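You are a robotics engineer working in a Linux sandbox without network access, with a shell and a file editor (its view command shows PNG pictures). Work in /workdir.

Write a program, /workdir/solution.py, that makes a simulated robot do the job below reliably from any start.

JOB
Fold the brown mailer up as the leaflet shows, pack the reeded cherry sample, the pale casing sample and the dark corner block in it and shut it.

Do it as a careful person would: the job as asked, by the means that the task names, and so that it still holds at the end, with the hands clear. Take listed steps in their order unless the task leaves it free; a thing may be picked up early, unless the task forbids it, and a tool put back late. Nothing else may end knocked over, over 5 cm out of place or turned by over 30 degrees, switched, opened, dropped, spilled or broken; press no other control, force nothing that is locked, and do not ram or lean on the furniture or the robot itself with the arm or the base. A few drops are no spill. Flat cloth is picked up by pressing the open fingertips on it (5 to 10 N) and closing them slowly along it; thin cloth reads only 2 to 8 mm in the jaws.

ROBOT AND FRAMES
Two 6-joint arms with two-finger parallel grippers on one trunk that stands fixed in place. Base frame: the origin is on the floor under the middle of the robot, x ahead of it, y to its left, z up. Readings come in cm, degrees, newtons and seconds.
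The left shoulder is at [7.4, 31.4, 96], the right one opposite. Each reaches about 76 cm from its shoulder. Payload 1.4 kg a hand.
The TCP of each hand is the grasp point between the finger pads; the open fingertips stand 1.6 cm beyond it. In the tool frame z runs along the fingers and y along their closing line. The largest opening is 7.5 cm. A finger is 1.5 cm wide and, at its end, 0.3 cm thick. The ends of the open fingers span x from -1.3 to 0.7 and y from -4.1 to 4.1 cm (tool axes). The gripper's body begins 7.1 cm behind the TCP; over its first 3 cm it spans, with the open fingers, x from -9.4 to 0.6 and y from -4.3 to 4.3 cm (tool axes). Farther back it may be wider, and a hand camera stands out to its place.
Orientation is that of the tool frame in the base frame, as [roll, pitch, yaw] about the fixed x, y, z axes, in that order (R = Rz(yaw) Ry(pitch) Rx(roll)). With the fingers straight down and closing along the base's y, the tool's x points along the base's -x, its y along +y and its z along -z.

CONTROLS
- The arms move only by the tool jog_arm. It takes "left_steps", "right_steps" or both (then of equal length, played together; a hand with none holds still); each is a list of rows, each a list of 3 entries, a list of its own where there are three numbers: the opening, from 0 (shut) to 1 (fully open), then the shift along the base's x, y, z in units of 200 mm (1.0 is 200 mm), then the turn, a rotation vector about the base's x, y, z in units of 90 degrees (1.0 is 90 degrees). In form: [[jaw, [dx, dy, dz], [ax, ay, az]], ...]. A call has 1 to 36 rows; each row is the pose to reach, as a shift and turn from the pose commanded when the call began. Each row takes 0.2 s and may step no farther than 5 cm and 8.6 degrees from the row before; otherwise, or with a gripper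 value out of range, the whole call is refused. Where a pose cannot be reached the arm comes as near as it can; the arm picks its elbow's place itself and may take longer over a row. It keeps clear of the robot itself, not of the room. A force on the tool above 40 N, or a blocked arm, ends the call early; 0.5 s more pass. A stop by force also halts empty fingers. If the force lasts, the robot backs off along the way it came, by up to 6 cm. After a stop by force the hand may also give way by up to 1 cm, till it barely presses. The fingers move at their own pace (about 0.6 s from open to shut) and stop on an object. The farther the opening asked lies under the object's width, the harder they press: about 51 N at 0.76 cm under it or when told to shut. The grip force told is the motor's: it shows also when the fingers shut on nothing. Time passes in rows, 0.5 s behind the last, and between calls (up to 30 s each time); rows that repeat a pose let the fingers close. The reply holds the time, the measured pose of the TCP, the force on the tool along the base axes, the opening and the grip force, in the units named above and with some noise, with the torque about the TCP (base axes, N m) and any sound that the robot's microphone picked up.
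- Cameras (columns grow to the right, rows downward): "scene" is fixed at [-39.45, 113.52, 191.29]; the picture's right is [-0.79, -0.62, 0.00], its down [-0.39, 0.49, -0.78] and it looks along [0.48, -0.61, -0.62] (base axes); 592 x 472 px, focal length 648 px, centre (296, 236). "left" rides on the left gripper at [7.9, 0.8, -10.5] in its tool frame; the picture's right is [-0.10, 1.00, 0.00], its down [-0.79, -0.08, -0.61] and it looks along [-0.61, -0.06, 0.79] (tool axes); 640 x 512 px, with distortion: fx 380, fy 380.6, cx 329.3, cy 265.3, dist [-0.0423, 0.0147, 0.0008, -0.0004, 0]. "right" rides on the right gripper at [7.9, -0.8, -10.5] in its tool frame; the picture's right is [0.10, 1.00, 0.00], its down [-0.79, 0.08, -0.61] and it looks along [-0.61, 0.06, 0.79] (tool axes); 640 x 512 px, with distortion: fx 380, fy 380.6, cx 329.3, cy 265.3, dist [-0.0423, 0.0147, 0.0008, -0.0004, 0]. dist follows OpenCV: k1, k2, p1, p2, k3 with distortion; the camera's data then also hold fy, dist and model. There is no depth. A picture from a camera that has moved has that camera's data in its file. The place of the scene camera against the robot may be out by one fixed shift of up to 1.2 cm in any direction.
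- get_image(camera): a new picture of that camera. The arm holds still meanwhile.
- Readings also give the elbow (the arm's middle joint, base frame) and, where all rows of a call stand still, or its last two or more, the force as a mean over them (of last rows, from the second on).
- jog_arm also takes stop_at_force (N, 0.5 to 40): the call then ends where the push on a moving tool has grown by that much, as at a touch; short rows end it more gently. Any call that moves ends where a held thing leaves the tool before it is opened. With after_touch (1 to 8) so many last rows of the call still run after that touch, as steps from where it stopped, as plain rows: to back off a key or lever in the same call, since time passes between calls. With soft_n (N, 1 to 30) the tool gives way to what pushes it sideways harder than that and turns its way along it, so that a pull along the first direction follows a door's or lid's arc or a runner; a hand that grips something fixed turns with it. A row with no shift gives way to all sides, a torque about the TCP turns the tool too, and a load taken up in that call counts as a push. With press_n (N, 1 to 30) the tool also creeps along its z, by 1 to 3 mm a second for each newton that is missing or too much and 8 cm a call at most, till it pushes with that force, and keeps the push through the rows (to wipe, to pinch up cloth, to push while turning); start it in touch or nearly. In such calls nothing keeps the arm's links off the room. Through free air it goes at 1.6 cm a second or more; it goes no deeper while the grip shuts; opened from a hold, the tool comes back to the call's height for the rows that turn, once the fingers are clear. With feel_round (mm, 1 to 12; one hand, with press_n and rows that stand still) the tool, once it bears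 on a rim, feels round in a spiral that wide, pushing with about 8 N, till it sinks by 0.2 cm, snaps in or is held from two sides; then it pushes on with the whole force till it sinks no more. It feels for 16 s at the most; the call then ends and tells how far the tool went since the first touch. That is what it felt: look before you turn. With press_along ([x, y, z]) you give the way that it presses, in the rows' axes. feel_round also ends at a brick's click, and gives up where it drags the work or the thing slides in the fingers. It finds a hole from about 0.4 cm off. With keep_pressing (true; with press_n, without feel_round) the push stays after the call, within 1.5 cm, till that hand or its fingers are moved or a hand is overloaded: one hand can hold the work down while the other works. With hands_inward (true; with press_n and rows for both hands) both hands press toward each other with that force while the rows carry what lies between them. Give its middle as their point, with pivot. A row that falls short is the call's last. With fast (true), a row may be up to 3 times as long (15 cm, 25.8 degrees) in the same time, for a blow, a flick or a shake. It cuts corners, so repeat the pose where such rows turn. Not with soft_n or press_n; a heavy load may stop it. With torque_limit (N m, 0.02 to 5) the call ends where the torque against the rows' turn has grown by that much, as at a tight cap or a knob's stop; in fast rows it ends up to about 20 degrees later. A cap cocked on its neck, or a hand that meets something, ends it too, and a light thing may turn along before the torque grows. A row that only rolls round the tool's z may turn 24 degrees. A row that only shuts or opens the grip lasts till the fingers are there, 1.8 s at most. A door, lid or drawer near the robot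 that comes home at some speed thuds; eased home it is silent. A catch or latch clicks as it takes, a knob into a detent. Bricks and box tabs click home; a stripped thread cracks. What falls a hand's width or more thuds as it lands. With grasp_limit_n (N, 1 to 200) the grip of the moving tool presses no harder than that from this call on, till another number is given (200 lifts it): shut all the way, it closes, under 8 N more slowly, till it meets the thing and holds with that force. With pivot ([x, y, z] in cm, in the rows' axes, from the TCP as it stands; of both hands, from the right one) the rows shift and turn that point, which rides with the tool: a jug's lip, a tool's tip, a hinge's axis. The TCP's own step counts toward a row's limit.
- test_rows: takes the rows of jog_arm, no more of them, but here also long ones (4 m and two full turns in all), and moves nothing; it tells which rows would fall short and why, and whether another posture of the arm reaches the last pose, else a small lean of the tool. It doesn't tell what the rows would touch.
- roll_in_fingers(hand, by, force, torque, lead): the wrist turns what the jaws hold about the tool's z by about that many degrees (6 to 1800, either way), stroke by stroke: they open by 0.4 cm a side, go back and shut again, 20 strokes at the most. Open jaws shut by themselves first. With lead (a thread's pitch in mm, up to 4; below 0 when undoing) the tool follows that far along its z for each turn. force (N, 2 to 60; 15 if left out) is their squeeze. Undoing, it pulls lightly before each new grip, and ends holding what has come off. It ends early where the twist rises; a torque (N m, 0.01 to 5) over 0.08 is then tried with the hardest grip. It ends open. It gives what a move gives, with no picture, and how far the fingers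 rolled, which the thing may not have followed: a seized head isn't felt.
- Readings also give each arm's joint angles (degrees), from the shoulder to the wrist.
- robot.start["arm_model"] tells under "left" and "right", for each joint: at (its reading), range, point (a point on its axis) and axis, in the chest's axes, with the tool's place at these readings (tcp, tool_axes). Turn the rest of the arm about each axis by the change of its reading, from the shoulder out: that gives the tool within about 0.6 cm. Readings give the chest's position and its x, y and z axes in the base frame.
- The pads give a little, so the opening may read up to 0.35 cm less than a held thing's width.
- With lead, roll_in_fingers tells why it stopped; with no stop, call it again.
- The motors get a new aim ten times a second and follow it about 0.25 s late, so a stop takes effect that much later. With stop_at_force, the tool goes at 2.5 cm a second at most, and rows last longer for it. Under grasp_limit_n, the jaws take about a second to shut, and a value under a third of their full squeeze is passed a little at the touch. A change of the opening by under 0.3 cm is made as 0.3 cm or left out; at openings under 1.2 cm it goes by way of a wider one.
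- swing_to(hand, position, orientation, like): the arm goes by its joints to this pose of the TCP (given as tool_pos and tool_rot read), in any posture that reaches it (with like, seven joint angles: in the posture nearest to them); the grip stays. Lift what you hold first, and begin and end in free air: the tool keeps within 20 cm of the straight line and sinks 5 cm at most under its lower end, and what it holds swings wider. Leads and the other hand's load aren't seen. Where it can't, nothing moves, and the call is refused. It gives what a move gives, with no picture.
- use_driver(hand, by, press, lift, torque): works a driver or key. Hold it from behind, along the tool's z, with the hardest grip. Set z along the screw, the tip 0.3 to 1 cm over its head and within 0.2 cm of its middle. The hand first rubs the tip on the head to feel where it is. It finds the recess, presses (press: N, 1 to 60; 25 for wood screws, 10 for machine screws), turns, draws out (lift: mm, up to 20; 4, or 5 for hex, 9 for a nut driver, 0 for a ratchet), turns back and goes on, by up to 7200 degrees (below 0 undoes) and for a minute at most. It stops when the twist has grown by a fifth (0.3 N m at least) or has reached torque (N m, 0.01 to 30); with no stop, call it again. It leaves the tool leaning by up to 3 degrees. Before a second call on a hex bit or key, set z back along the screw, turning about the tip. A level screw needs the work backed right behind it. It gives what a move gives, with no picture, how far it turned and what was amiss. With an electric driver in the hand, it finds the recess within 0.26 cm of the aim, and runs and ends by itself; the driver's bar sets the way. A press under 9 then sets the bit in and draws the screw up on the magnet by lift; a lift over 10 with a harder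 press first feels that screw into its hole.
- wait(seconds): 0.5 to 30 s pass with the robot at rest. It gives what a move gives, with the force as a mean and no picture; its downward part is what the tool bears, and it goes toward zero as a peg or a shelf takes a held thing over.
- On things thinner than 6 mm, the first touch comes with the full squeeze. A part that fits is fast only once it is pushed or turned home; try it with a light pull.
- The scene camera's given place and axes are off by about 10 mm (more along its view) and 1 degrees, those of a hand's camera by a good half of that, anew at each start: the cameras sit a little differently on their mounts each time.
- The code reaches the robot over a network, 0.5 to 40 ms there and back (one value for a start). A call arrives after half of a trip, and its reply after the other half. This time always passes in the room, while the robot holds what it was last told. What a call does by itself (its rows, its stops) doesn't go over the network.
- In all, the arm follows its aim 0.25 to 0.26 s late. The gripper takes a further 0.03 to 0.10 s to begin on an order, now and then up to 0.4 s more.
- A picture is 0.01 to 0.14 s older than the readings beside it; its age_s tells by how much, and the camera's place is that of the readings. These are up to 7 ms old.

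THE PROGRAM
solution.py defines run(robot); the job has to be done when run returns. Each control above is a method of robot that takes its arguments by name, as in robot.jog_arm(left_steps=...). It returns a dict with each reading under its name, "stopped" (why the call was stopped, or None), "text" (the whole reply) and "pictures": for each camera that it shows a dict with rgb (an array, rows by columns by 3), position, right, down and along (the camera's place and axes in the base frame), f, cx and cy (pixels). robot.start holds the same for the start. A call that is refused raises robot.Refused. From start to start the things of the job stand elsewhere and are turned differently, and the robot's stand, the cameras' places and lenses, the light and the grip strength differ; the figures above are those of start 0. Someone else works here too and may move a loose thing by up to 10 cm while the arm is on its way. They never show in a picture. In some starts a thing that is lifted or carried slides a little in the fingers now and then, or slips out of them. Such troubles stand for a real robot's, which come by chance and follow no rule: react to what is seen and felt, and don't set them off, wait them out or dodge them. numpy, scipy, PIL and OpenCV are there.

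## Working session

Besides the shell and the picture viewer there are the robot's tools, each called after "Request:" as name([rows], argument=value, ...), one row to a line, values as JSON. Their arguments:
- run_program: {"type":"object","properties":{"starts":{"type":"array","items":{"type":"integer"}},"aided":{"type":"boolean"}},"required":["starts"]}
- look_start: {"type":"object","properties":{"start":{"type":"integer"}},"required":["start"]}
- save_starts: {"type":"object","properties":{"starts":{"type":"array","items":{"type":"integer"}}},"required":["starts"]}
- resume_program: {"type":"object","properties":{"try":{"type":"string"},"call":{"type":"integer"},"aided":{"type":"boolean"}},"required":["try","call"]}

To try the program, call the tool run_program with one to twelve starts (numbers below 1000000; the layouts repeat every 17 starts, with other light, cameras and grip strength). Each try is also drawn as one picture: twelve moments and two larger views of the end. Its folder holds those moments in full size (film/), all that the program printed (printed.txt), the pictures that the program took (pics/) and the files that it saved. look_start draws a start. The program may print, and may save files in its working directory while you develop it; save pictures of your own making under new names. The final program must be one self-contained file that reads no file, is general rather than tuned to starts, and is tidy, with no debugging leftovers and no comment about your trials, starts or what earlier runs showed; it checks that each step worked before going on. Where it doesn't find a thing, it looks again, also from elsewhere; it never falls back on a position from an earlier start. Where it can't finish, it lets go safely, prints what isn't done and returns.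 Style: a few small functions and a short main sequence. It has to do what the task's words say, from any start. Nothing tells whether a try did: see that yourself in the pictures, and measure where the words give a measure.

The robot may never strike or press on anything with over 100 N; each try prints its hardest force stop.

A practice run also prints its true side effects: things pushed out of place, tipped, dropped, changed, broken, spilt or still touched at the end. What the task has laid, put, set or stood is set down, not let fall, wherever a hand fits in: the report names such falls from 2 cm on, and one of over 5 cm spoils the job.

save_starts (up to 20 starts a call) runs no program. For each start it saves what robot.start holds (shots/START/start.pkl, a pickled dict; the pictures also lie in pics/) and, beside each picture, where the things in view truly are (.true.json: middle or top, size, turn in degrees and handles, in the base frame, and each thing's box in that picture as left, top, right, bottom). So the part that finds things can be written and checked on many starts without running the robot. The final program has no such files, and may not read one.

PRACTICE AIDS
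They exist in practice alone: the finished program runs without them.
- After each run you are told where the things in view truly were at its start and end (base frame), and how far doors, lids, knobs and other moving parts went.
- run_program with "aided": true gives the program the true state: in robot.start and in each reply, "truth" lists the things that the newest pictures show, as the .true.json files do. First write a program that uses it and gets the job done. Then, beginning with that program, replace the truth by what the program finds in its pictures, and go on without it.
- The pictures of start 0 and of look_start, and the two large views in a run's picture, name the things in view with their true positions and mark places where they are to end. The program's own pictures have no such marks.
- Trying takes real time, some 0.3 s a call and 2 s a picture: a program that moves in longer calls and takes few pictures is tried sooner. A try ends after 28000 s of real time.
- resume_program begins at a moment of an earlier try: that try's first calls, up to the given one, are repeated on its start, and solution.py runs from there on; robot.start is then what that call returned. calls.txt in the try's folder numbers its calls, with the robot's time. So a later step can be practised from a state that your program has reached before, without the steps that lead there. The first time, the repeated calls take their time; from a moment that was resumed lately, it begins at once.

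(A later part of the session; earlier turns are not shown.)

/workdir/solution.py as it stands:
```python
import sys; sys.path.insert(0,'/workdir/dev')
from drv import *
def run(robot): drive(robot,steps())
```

View /workdir/tmp/m.png

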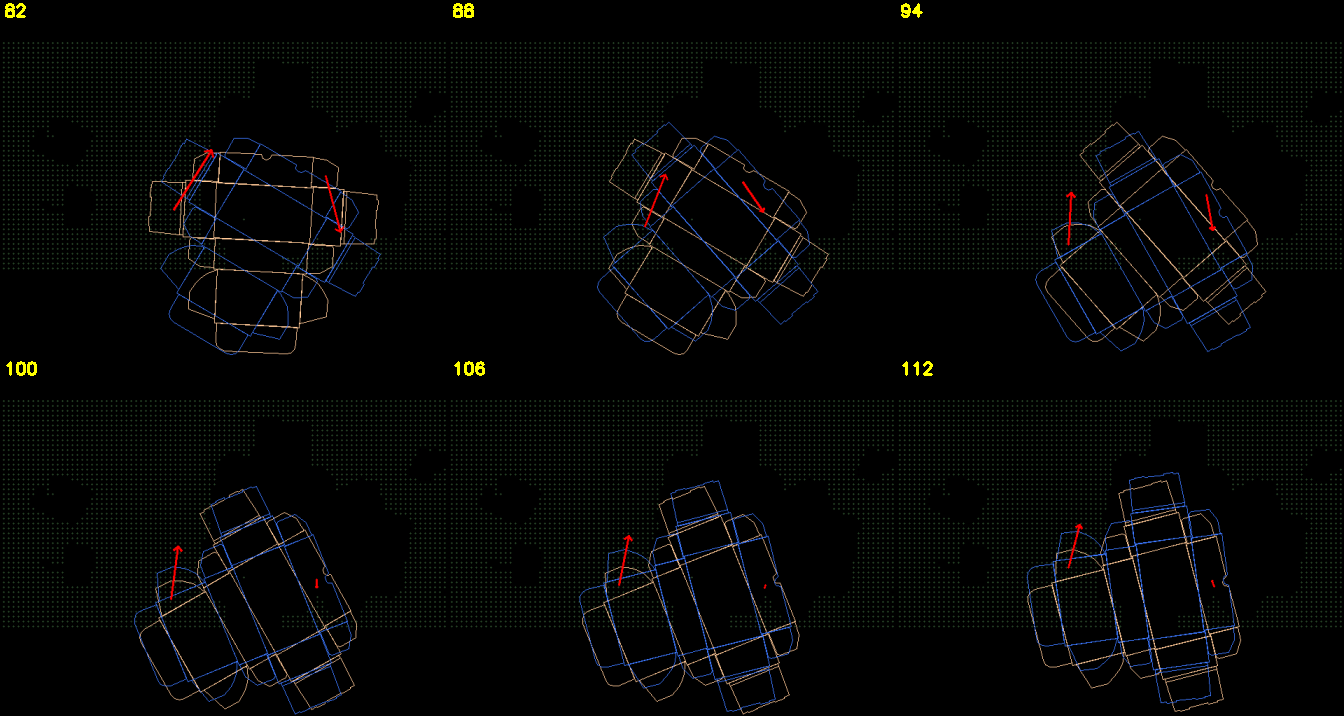

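```bash
cd /workdir; ls; wc -l src/*.py dev/main.py solution.py
```

```text
dev
pics
runs
shots
solution.py
src
start0
tmp
   350 src/a_core.py
   248 src/b_eye.py
   391 src/c_setup.py
   333 src/d_fold.py
   231 src/e_pack.py
  1553 dev/main.py
     3 solution.py
  3109 total
```

```bash
cd /workdir; cat src/a_core.py src/b_eye.py
```

```text
"""Folds the brown mailer, packs the three wood samples in it and shuts it.

Lengths are in cm, angles in degrees and forces in N. Places are given in the robot's base
frame, but with heights counted from the table top.
"""
import contextlib
import itertools
import re
from collections import namedtuple

import cv2
import numpy as np
from scipy.ndimage import gaussian_filter1d, map_coordinates
from scipy.optimize import least_squares
from scipy.spatial.transform import Rotation

HANDS = ('left', 'right')
SIGN = {'left': 1, 'right': -1}
OTHER = {'left': 'right', 'right': 'left'}
TABLE_HEIGHT = 74  # nominal; the calibration takes up the difference


class Trouble(Exception):
    """A step did not go as it should."""


class Hitch(Trouble):
    """A move was stopped, refused or out of reach."""


# ---------------------------------------------------------------- geometry

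X, Y, Z = np.eye(3)
ORIGIN = np.zeros(3)
inv, norm = np.linalg.inv, np.linalg.norm


def vec(*values):
    return np.array(values, float)


def cos(angle):
    return np.cos(np.radians(angle))


def sin(angle):
    return np.sin(np.radians(angle))


def unit(v):
    return v / (norm(v, axis=-1, keepdims=True) + 1e-12)


def wrap(angle, period=360):
    return (angle + period / 2) % period - period / 2


def bearing(v):
    return np.degrees(np.arctan2(v[1], v[0]))


def rot(axis, angle):
    x, y, z = axis
    cross = np.array([[0, -z, y], [z, 0, -x], [-y, x, 0]])
    return np.eye(3) + sin(angle) * cross + (1 - cos(angle)) * cross @ cross


def rotvec(R):
    return Rotation.from_matrix(R).as_rotvec(degrees=True)


def pose(p=ORIGIN, R=np.eye(3)):
    T = np.eye(4)
    T[:3, :3], T[:3, 3] = R, p
    return T


def twist(v):
    """The pose of a shift v[:3] and a rotation vector v[3:]."""
    return pose(v[:3], rot(unit(v[3:]), norm(v[3:])))


def flat_pose(x, y, yaw=0):
    return pose([x, y, 0], rot(Z, yaw))


def spoke(angle):
    """The way a panel points, outward and up, when it is raised by this angle."""
    return vec(cos(angle), 0, sin(angle))


def hinged(point, axis, angle):
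    R = rot(axis, angle)
    return pose(point - R @ point, R)


def apply(T, points):
    return np.asarray(points, float) @ T[:3, :3].T + T[:3, 3]


def difference(a, b):
    """Shift and rotation vector that lead from pose a to pose b."""
    return b[:3, 3] - a[:3, 3], rotvec(b[:3, :3] @ a[:3, :3].T)


def blend(a, b, share):
    shift, turn = difference(a, b)
    return pose(a[:3, 3] + shift * share, rot(unit(turn), norm(turn) * share) @ a[:3, :3])


# ---------------------------------------------------------------- hand poses

# A waypoint: the pose T of a point of the hand (counted from between the fingertips), the force
# that the hand is to exert there, and the gap between the fingers.
Way = namedtuple('Way', 'T point push gap')
FULL_GAP = 7.5


def tool(tilt=0, lean=0, spin=0, yaw=0):
    """Fingers down and the camera on the robot's side; then the camera is spun toward the middle,
    and the top of the hand is leaned toward the robot and tilted outward."""
    down = np.column_stack([-Y, -X, -Z])
    return rot(Y, tilt) @ rot(Z, yaw) @ rot(X, lean) @ rot(Z, -spin) @ down


def pad(gap, x=0):
    """The tip of the outer finger, which with spin -90 is the far one; -pad() is the other."""
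    return vec(x, -gap / 2, 0)


class Side:
    """Makes waypoints in one hand's half of the table, so that a step serves for either hand.

    Its axes are outward, away from the robot and up, squared to the given pose."""

    def __init__(self, hand, centre):
        quarters = round(bearing(centre[:, 0]) / 90) + 1
        self.hand = hand
        self.mirror = np.diag([1, -SIGN[hand], 1, 1])
        self.frame = centre @ pose(R=rot(Z, -90 * quarters) @ np.diag([-SIGN[hand], 1, 1]))

    def __call__(self, p, R, push=ORIGIN, gap=0, point=ORIGIN):
        return Way(self.frame @ pose(p, R) @ self.mirror, self.mirror[:3, :3] @ point,
                   self.frame[:3, :3] @ push, gap)

    def local(self, p):
        return apply(inv(self.frame), p)


# ---------------------------------------------------------------- arms

TIP = pose([0, 0, 1.6])
JOINT_RANGE = vec([-148, -88, 2, -88, 2, -118], [173, 118, 175, 88, 178, 118])
WORK_RANGE = vec([-140, -80, 25, -84, 6, -114], [165, 112, 168, 84, 174, 114])
STIFFNESS = vec(80, 80, 80, 10, 10, 10)  # N m / rad
FRICTION = vec(.2, .75, .45, .35, .35, .35)  # by how much a moving joint trails its aim


def shoulder(hand):
    return vec(6, 30 * SIGN[hand])


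def forward(hand, q):
    """The pose between the fingertips for joint angles q, with each joint's place and axis."""
    s = SIGN[hand]
    points = vec([6, 0, 91.91], [8, 0, 96], [8, 0, 122.4], [32.5, 0, 128.4], [39.9, 0, 132.35],
                 [43.43, 0, 128.4], [58.13, 0, 124]) + [0, 30 * s, -TABLE_HEIGHT]
    T, places, axes = np.eye(4), [], []
    for point, axis, angle in zip(points, (-s * Z, Y, Y, Y, s * Z, -s * X), q - [0, 0, 90, 0, 90, 0]):
        places.append(apply(T, point))
        axes.append(T[:3, :3] @ axis)
        T = T @ hinged(point, axis, angle)
    return T @ pose(points[6], rot(Y, 90)), np.array(places), np.array(axes)


def inverse(hand, goal, q, point, limits):
    """Joint angles near q that bring the hand's point to the goal, and by how much they miss."""
    for _ in range(40):
        T, places, axes = forward(hand, q)
        T = T @ pose(point)
        shift, turn = difference(T, goal)
        miss = np.r_[shift, 5 * np.radians(turn)]
        jacobian = np.vstack([np.cross(axes, T[:3, 3] - places).T, 5 * axes.T])
        for _ in range(3):
            step = np.degrees(np.linalg.solve(jacobian.T @ jacobian + .3 * np.eye(6), jacobian.T @ miss))
            jacobian[:, (q <= limits[0]) & (step < 0) | (q >= limits[1]) & (step > 0)] = 0
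        q = np.clip(q + step / max(1, abs(step).max() / 15), *limits)
        if abs(step).max() < .02:
            break
    return q, norm(miss)


class Arm:
    """One arm, with the errors of its readings and the give and friction of its joints."""

    def __init__(self, hand, start):
        self.hand = hand
        self.errors = np.zeros(15)  # of the joint zeros, the camera mount and the shoulder's place
        self.heading, self.point = np.zeros(6), ORIGIN
        self.read(start)
        self.mount = inv(self.reading @ TIP) @ camera_pose(start['pictures'][hand])
        self.sent, self.goal, self.bias = self.reading, self.q, np.zeros(6)
        self.gap, self.push = min(self.opening, FULL_GAP), ORIGIN
        self.adrift = True  # whether the robot's commanded pose is only roughly known

    def read(self, reply):
        p, angles, joints, self.opening = (
            reply[f'{self.hand}_{key}'] for key in ('tool_pos', 'tool_rot', 'joint angles', 'opening'))
        self.reading = pose(p - TABLE_HEIGHT * Z, Rotation.from_euler('xyz', angles, degrees=True).as_matrix())
        self.q = inverse(self.hand, self.reading @ TIP, np.delete(joints, 2), ORIGIN, JOINT_RANGE)[0]

    def tip(self, q, errors=None):
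        errors = self.errors if errors is None else errors
        return pose(errors[12:]) @ forward(self.hand, q + errors[:6])[0]

    def camera(self, q, errors=None):
        errors = self.errors if errors is None else errors
        return self.tip(q, errors) @ self.mount @ twist(errors[6:12])

    def place(self):
        """Where the point of the last waypoint has got to."""
        return apply(self.tip(self.q), self.point)

    def solve(self, T, point, q=None):
        if q is None:
            q = vec(-SIGN[self.hand] * bearing(T[:2, 3] - shoulder(self.hand)), 40, 90, 45, 90, 0)
        zeros = self.errors[:6]
        q, miss = inverse(self.hand, pose(-self.errors[12:]) @ T, q + zeros, point, WORK_RANGE + zeros)
        return q - zeros, miss

    def reaches(self, way):
        q, miss = self.solve(way.T, way.point)
        return miss < .1 and q[2] > 33

    def row(self, q, motion):
        """The command that brings the joints to q against their friction and the wanted push."""
        self.heading = np.where(abs(motion) > .04, np.sign(motion), self.heading)
        T, places, axes = forward(self.hand, q)
        give = np.degrees(np.cross(axes, apply(T, self.point) - places) @ self.push / 100 / STIFFNESS)
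        aim = np.clip(q + self.bias + self.heading * FRICTION + give, *JOINT_RANGE)
        return forward(self.hand, aim)[0] @ inv(TIP), self.gap

    def plan(self, ways, step, turn):
        rows, before = [], self.q
        for way in ways:
            start, push, gap = self.tip(self.goal) @ pose(way.point), self.push, self.gap
            shift, angle = difference(start, way.T)
            count = int(np.ceil(max(1, norm(shift) / step, norm(angle) / turn, norm(way.push - push) / 3)))
            self.point = way.point
            for share in np.arange(1, count + 1) / count:
                q, miss = self.solve(blend(start, way.T, share), way.point, self.goal)
                if miss > 1.5:
                    raise Hitch(f'the {self.hand} hand does not reach {way.T[:3, 3].round()}')
                self.push, self.gap = push + (way.push - push) * share, gap + (way.gap - gap) * share
                rows.append(self.row(q, q - before))
                self.goal = before = q
        return rows

    def correct(self, tolerance):
        """Rows that aim beyond the goal by part of what is still missing."""
        if norm(difference(self.tip(self.q), self.tip(self.goal))[0]) <= tolerance:
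            return []
        lag = self.goal - self.q
        lag[abs(lag) <= [.04, .04, .06, .1, .12, .3]] = 0
        change, rows = lag * np.where(np.sign(lag) == self.heading, .3, .05), []
        for _ in range(2):
            self.bias = np.clip(self.bias + change, -8, 8)
            rows.append(self.row(self.goal, lag))
        return rows


class Rig:
    """The robot: moves its hands along waypoints and takes pictures."""

    def __init__(self, robot):
        self.robot, self.clicks = robot, 0
        self.arms = {hand: Arm(hand, robot.start) for hand in HANDS}

    def call(self, control, **arguments):
        try:
            reply = getattr(self.robot, control)(**arguments)
        except self.robot.Refused as refusal:
            raise Hitch(f'{control} was refused: {refusal}')
        self.clicks += str(reply.get('heard')).count('click')
        for hand, arm in self.arms.items():
            if f'{hand}_tool_pos' in reply:
                arm.read(reply)
        return reply

    def wait(self, seconds):
        self.call('wait', seconds=seconds)

    def look(self, hand):
        """Takes a picture. As the hand is in free air then, its commanded pose is set anew if need be."""
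        arm = self.arms[hand]
        if arm.adrift:
            angles = Rotation.from_matrix(arm.sent[:3, :3]).as_euler('xyz', degrees=True)
            self.call('swing_to', hand=hand, position=(arm.sent[:3, 3] + TABLE_HEIGHT * Z).tolist(),
                      orientation=angles.tolist(), like=np.insert(arm.q, 2, 0).tolist())
            arm.adrift = False
        return Picture(self.call('get_image', camera=hand)['pictures'][hand], arm.camera(arm.q))

    def relax(self, *hands):
        """Forgets the corrections that were made for a load."""
        for hand in hands or HANDS:
            self.arms[hand].bias = np.zeros(6)

    def go(self, hand, *ways, **options):
        self.move({hand: ways}, **options)

    def move(self, paths, step=2.5, turn=7, within=None, tries=4):
        """Moves along the paths; with `within`, closes in on their ends to that distance."""
        try:
            self.play({hand: self.arms[hand].plan(ways, step, turn) for hand, ways in paths.items()})
            for _ in range(tries if within else 0):
                self.play({hand: self.arms[hand].correct(within) for hand in paths})
        except Hitch:
            self.relax(*paths)
            for hand in paths:
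                self.arms[hand].goal, self.arms[hand].push = self.arms[hand].q, ORIGIN
            raise

    def play(self, rows):
        """Plays the hands' rows together, split up to the robot's limits."""
        hands = [hand for hand in rows if rows[hand]]
        fine, before = [], [self.arms[hand].sent for hand in hands]
        for i in range(max(map(len, rows.values()))):
            poses, gaps = zip(*(rows[hand][min(i, len(rows[hand]) - 1)] for hand in hands))
            count = 1 + int(max(max(norm(shift) / 4.8, norm(turn) / 8.3)
                                for shift, turn in map(difference, before, poses)))
            fine += [[(blend(a, b, (k + 1) / count), gap) for a, b, gap in zip(before, poses, gaps)]
                     for k in range(count)]
            before = poses
        for first in range(0, len(fine), 36):
            steps = {}
            for hand, part in zip(hands, zip(*fine[first:first + 36])):
                arm = self.arms[hand]
                changes = [(gap, *difference(arm.sent, T)) for T, gap in part]
                steps[f'{hand}_steps'] = [[float(np.clip(gap / FULL_GAP, 0, 1)), (shift / 20).tolist(),
                                           (turn / 90).tolist()] for gap, shift, turn in changes]
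                arm.sent = part[-1][0]
            reply = self.call('jog_arm', **steps)
            stop = reply['stopped'] or next((key for key in reply if 'out of reach' in key), None)
            if stop:
                for hand in hands:
                    self.arms[hand].sent, self.arms[hand].adrift = self.arms[hand].reading, True
                if 'held thing left' not in stop:
                    raise Hitch(stop)
                done = first + int(re.search(r'row (\d+)', stop).group(1)) - 1
                return self.play(dict(zip(hands, zip(*fine[done:]))))


# ---------------------------------------------------------------- the mailer's shape

def both_halves(half):
    return half + [(-x, y) for x, y in half[::-1]]


# Each panel of the flat blank: the panel it hangs on, the way it points, and its outline, which
# begins on its crease. x runs along the box, y from the front wall toward the lid.
PANELS = {
    'base': (None, Y, both_halves([(9.83, -5.65), (9.83, 5.65)])),
    'front': ('base', -Y, both_halves([(9.5, -5.65), (9.5, -11.95), (1.05, -11.95), (.7, -11.15), (0, -10.9)])),
    'back': ('base', Y, both_halves([(9.5, 5.65), (9.5, 11.97)])),
    'lid': ('back', Y, both_halves([(8.7, 11.97), (8.7, 22.93)])),
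    'tuck': ('lid', Y, both_halves([(8.2, 22.93), (8.2, 26.5), (7.93, 27.5), (7.2, 28.23), (6.2, 28.5)])),
}
EAR = [(9.5, 5.9), (14.35, 5.9), (14.75, 6.4), (14.75, 10.1), (12.3, 11.6), (9.5, 11.75)]
SIDE_PANELS = {
    'front ear': ('front', [(x, -y) for x, y in EAR]),
    'back ear': ('back', EAR),
    'wing': ('lid', [(8.7, 12.1), (9.5, 12.4), (11, 13.1), (12.1, 14), (13, 15.1), (14.15, 17), (14.15, 20.4),
                     (8.7, 22.15)]),
    'outer': ('base', [(9.83, -5.78), (16.12, -5.78), (16.12, 5.78), (9.83, 5.78)]),
    'top': ('outer', [(16.12, -5.35), (16.82, -5.35), (16.82, 5.35), (16.12, 5.35)]),
    'inner': ('top', [(16.82, -5.35), (23, -5.05), (23, -4), (23.25, -3.9), (23.25, -2), (23, -1.9), (23, 1.9),
                      (23.25, 2), (23.25, 3.9), (23, 4), (23, 5.05), (16.82, 5.35)]),
}
PANELS.update({
    f'{hand} {name}': (parent if parent in PANELS else f'{hand} {parent}', -SIGN[hand] * X,
                       [(-SIGN[hand] * x, y) for x, y in corners])
    for hand in HANDS for name, (parent, corners) in SIDE_PANELS.items()})
BOARD = .3
CORNERS = [np.c_[corners, np.full(len(corners), BOARD / 2)] for _, _, corners in PANELS.values()]


def rim_points(spacing=.5):
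    """Points round all panels: their panel's number, their place and their edge's direction."""
    points = []
    for number, corners in enumerate(CORNERS):
        for a, b in zip(corners, np.roll(corners, -1, 0)):
            count = int(norm(b - a) / spacing)
            points += [(number, a + (b - a) * (k + .5) / count, unit(b - a)) for k in range(count)]
    return map(np.array, zip(*points))


RIM_PANEL, RIM_PLACE, RIM_ALONG = rim_points()


class Mailer(namedtuple('Mailer', 'T folds root', defaults=({}, 'base'))):
    """The mailer: the pose of the blank's frame, its creases' angles and the panel that lies flat."""

    def folded(self, folds, **changes):
        return self._replace(folds={**self.folds, **folds}, **changes)

    def frames(self):
        frames = {None: np.eye(4)}
        for (name, (parent, way, _)), corners in zip(PANELS.items(), CORNERS):
            angle = self.folds.get(name)
            frames[name] = frames[parent] @ hinged(corners[0], np.cross(way, Z), angle) if angle else frames[parent]
        return self.T @ inv(frames[self.root]) @ np.array([frames[name] for name in PANELS])

    def rim(self, chosen, points=RIM_PLACE, weight=1):
        frames = self.frames()[RIM_PANEL[chosen]]
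        return np.einsum('nij,nj->ni', frames[:, :3, :3], points[chosen]) + weight * frames[:, :3, 3]


# ---------------------------------------------------------------- the samples

Kind = namedtuple('Kind', 'length width hue slot')  # slot: its place along the box
KINDS = {'reeded cherry sample': Kind(7.5, 4.4, 1.74, -5.35),
         'pale casing sample': Kind(7.5, 4.4, .55, 5.35),
         'dark corner block': Kind(4.6, 4.6, 1.34, 0)}
THICKNESS = 1.8
Sample = namedtuple('Sample', 'place heading')


def grid(step, z):
    """Points over the part of the table that is within reach, as an image."""
    return np.stack(np.broadcast_arrays(np.arange(15, 78, step), np.arange(-72, 72, step)[:, None], z), -1)


# ---------------------------------------------------------------- pictures

def camera_pose(data):
    return pose(data['position'] - TABLE_HEIGHT * Z, np.column_stack([data['right'], data['down'], data['along']]))


class Picture:
    """A picture with its camera's pose. `light` is the brightness against the table's. `hue` is 0 on the
    green table and about 1 on card; `warmth` is the same, but fades in the shade and is nan on the dark hands."""

    def __init__(self, data, T):
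        self.T = T
        self.focal, self.centre = vec(data['f'], data.get('fy', data['f'])), vec(data['cx'], data['cy'])
        self.distortion = np.array(data.get('dist', np.zeros(5)), float)
        rgb = cv2.GaussianBlur(data['rgb'].astype(np.float32), (0, 0), .8)
        coarse = cv2.blur(rgb, (7, 7))[::4, ::4].reshape(-1, 3)
        coarse = coarse[coarse.sum(1) > 150]
        hue = coarse[:, 0] / coarse[:, 1]
        red, green, _ = (rgb / np.median(coarse[hue < 1.06 * np.percentile(hue, 4)], 0)).transpose(2, 0, 1)
        self.hue, self.light = 7 * (red - green) / (red + green + .02), (red + green) / 2
        warmth = 7 * (red - green) / (red + green + .5)
        self.warmth = np.where((self.light > .3) | (warmth > .75), warmth, np.nan)

    @property
    def eye(self):
        return self.T[:3, 3]

    def pixels(self, points, T=None):
        p = apply(inv(self.T if T is None else T), points)
        x, y = np.moveaxis(np.clip(p[..., :2] / np.maximum(p[..., 2:], 1), -2.5, 2.5), -1, 0)
        k1, k2, p1, p2, k3 = self.distortion
        r = x * x + y * y
        scale = 1 + r * (k1 + r * (k2 + r * k3))
        bent = x * scale + 2 * p1 * x * y + p2 * (r + 2 * x * x), y * scale + p1 * (r + 2 * y * y) + 2 * p2 * x * y
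        return np.stack(bent, -1) * self.focal + self.centre

    def at(self, image, points):
        """The image's values where it shows the points; nan outside of it."""
        return map_coordinates(image, np.moveaxis(self.pixels(points), -1, 0)[::-1], order=1, cval=np.nan)

    def silhouette(self, mailer):
        """The rim points on the mailer's silhouette: numbers, places and directions outward."""
        def spot(places):
            return np.clip(self.pixels(places).round() + 600, 0, 1799).astype(np.int32)

        canvas = np.zeros((1800, 1800), np.uint8)
        for frame, corners in zip(mailer.frames(), CORNERS):
            outline = np.linspace(corners, np.roll(corners, -1, 0), 4, False, axis=1).reshape(-1, 3)
            cv2.fillPoly(canvas, [spot(apply(frame, outline))], 1)
        numbers = np.arange(len(RIM_PANEL))
        points = mailer.rim(numbers)
        across = unit(np.cross(mailer.rim(numbers, RIM_ALONG, 0), points - self.eye))
        ahead, behind = (canvas[tuple(spot(points + s * across).T[::-1])].astype(int) for s in (.5, -.5))
        keep = ahead != behind
        return numbers[keep], points[keep], (across * (behind - ahead)[:, None])[keep]

    def edges(self, mailer, reach):
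        """Where card gives way to table near the silhouette: the rim points' numbers, the planes
        (point, normal) in which they are seen, and how many could have been seen."""
        numbers, points, outward = self.silhouette(mailer)
        offsets = np.arange(-reach - .4, reach + .41, .05)
        warmth = self.at(self.warmth, points[:, None] + offsets[:, None] * outward[:, None])
        fall = -gaussian_filter1d(np.minimum(warmth, 1.2), 2, order=1, truncate=3)[:, 8:-8]
        best = np.argmax(np.nan_to_num(fall) * np.exp(-.5 * (offsets[8:-8] / reach) ** 2), 1)
        each = np.arange(len(points))
        found = (fall[each, best] > .06) & (warmth[each, best + 14] < .5)
        thickness = BOARD / 2 * abs((mailer.frames()[RIM_PANEL[numbers], :3, 2] * outward).sum(1))
        seen = points + (offsets[best + 8] - thickness)[:, None] * outward
        return numbers[found], seen[found], outward[found], np.isfinite(fall[:, fall.shape[1] // 2]).sum()

    def search(self, mailer, shift, turn, step):
        """The mailer moved over the table, within these bounds, to where it fits best."""
        _, points, outward = self.silhouette(mailer)
        ray = points - self.eye
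        outward = unit(outward - ray * outward[:, 2:] / ray[:, 2:]) * step * .8
        pairs = np.stack([points - outward, points + outward])[:, ::len(points) // 110 + 1]
        card = np.clip(2 * self.warmth - 1, -1, 1)
        grid = np.arange(-shift, shift + .01, step)
        shifts, best = vec(*itertools.product(grid, grid, [0])), []
        for angle in np.arange(-turn, turn + .01, 3 * step):
            T = hinged(mailer.T[:3, 3], Z, angle)
            inside, outside = np.nan_to_num(self.at(card, apply(T, pairs)[:, None] + shifts[:, None]))
            score = (inside - outside).sum(1)
            best.append((score.max(), pose(shifts[score.argmax()]) @ T))
        return mailer._replace(T=max(best, key=lambda entry: entry[0])[1] @ mailer.T)

    def fit(self, mailer, creases=(), free=(0, 1, 5), reaches=(2, 1, .5, .3)):
        """Fits the pose and the given creases to the edges; also gives the share that fits."""
        def changed(v):
            motion = np.zeros(6)
            motion[list(free)] = v[:len(free)]
            folds = {name: mailer.folds.get(name, 0) + 10 * by for name, by in zip(creases, v[len(free):])}
            return mailer.folded(folds, T=mailer.T @ twist(motion * [1, 1, 1, 4, 4, 4]))

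        def misses(v):
            return np.r_[((changed(v).rim(numbers) - seen) * outward).sum(1), .15 * reach * v]

        v = np.zeros(len(free) + len(creases))
        for reach in reaches:
            numbers, seen, outward, visible = self.edges(changed(v), reach)
            v = least_squares(misses, v, loss='cauchy', f_scale=reach / 4, xtol=1e-3, ftol=1e-4).x
        return changed(v), (abs(misses(v)[:len(numbers)]) < .2).sum() / max(visible, 40)

    def scan(self, mailer, crease):
        """The fold of a flap at which its edges fall best on edges in the picture."""
        flat, bent = (mailer.folded({crease: angle}).rim(slice(None)) for angle in (0, 50))
        moving = np.flatnonzero(norm(bent - flat, axis=1) > .8)
        angles, scores = np.arange(-10, 121, 2), []
        for trial in (mailer.folded({crease: angle}) for angle in angles):
            points = trial.rim(moving)
            rays = unit(points - self.eye)
            across = unit(np.cross(trial.rim(moving, RIM_ALONG, 0), rays))
            light, hue = (self.at(image, points + vec(-.3, 0, .3)[:, None, None] * across)
                          for image in (self.light, self.hue))
            contrast = np.minimum(np.ptp(np.log(light + .05), 0) + .4 * np.ptp(hue, 0), .6) * (hue.max(0) > .7)
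            facing = abs((trial.frames()[RIM_PANEL[moving], :3, 2] * rays).sum(1))
            scores.append(np.nansum(contrast * np.clip(facing * 3, .5, 1)))
        return angles[gaussian_filter1d(scores, 1).argmax()]

    def fingertip(self, guess):
        """The pixel of the dark finger's end near the guess, or None."""
        left, top = guess.round().astype(int) - (36, 28)
        light = self.light[top:top + 66, left:left + 72]
        dark = (light < (np.percentile(light[-8:], 12) + np.percentile(light[:12], 30)) / 2).astype(np.uint8)
        _, labels = cv2.connectedComponents(cv2.morphologyEx(dark, cv2.MORPH_OPEN, np.ones((3, 3))))
        finger = labels == np.bincount(labels[-1], labels[-1] > 0).argmax()
        row = finger.any(1).argmax()
        if not 4 <= row < 54 or not 10 <= (column := int(np.flatnonzero(finger[row + 2]).mean())) < 61:
            return None
        patch = light[row - 3:row + 8, column - 10:column + 11]
        ground, tip = np.median(patch[0]), np.median(patch[7:, 9:12])
        cover = np.clip((ground - patch) / max(ground - tip, .3), 0, 1)
        cover[cover < .12] = 0
        if cover[0].sum() > 1.5 or not 4 < cover[7].sum() < 17:
            return None
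        return vec(left + column - 10 + cover[3:7].sum(0) @ np.arange(21) / cover[3:7].sum(),
                   top + row + 3.5 - cover[:7, 8:13].mean(1).sum())

    def bare(self, points):
        return (abs(self.at(self.warmth, points)) < .2) & (self.at(self.light, points) > .4)

    def blobs(self, mask, z):
        """The mask's patches of about a sample's size, on the plane z: their points and those round them."""
        points = grid(.15, z)
        image = (self.at(mask.astype(np.float32), points) > .5).astype(np.uint8)
        image = cv2.morphologyEx(cv2.medianBlur(image, 5), cv2.MORPH_OPEN, np.ones((7, 7)))
        count, labels, stats, _ = cv2.connectedComponentsWithStats(image)
        for blob in (labels == k for k in range(1, count) if 600 < stats[k, 4] < 3200):
            yield points[blob], points[cv2.dilate(blob.astype(np.uint8), np.ones((13, 13))) > blob]

    def samples(self):
        """The samples that lie in full view on the table, each with its misfit."""
        _, labels = cv2.connectedComponents(cv2.erode((self.light < .3).astype(np.uint8), np.ones((5, 5))))
        clear = cv2.dilate((np.isin(labels, labels[-1]) & (labels > 0)).astype(np.uint8), np.ones((11, 11))) == 0
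        bright = (self.light > 1.4) & (self.hue < .75)
        for mask, lowest, doubt in ((self.hue > .3) | bright, 0, 0), (self.hue > 1.15, .3, .3), (bright, 1.2, .4):
            for inside, ring in self.blobs(mask & clear, (lowest + THICKNESS) / 2):
                hue, table = np.median(self.at(self.hue, inside)), self.bare(ring).mean()
                place, sides, angle = cv2.minAreaRect(inside[:, :2].astype(np.float32))
                slant = (place - self.eye[:2]) / self.eye[2] * (THICKNESS - lowest)
                sides = sides - abs(slant @ rot(Z, angle)[:2, :2])
                for name, kind in KINDS.items():
                    misfit = (doubt + norm(np.sort(sides) - (kind.width, kind.length))
                              + 3 * max(0, abs(hue - kind.hue) - .2) + 4 * max(0, .45 - table))
                    if misfit < 1.5:
                        yield misfit, name, Sample(vec(*place), angle + 90 * sides.argmax())
```

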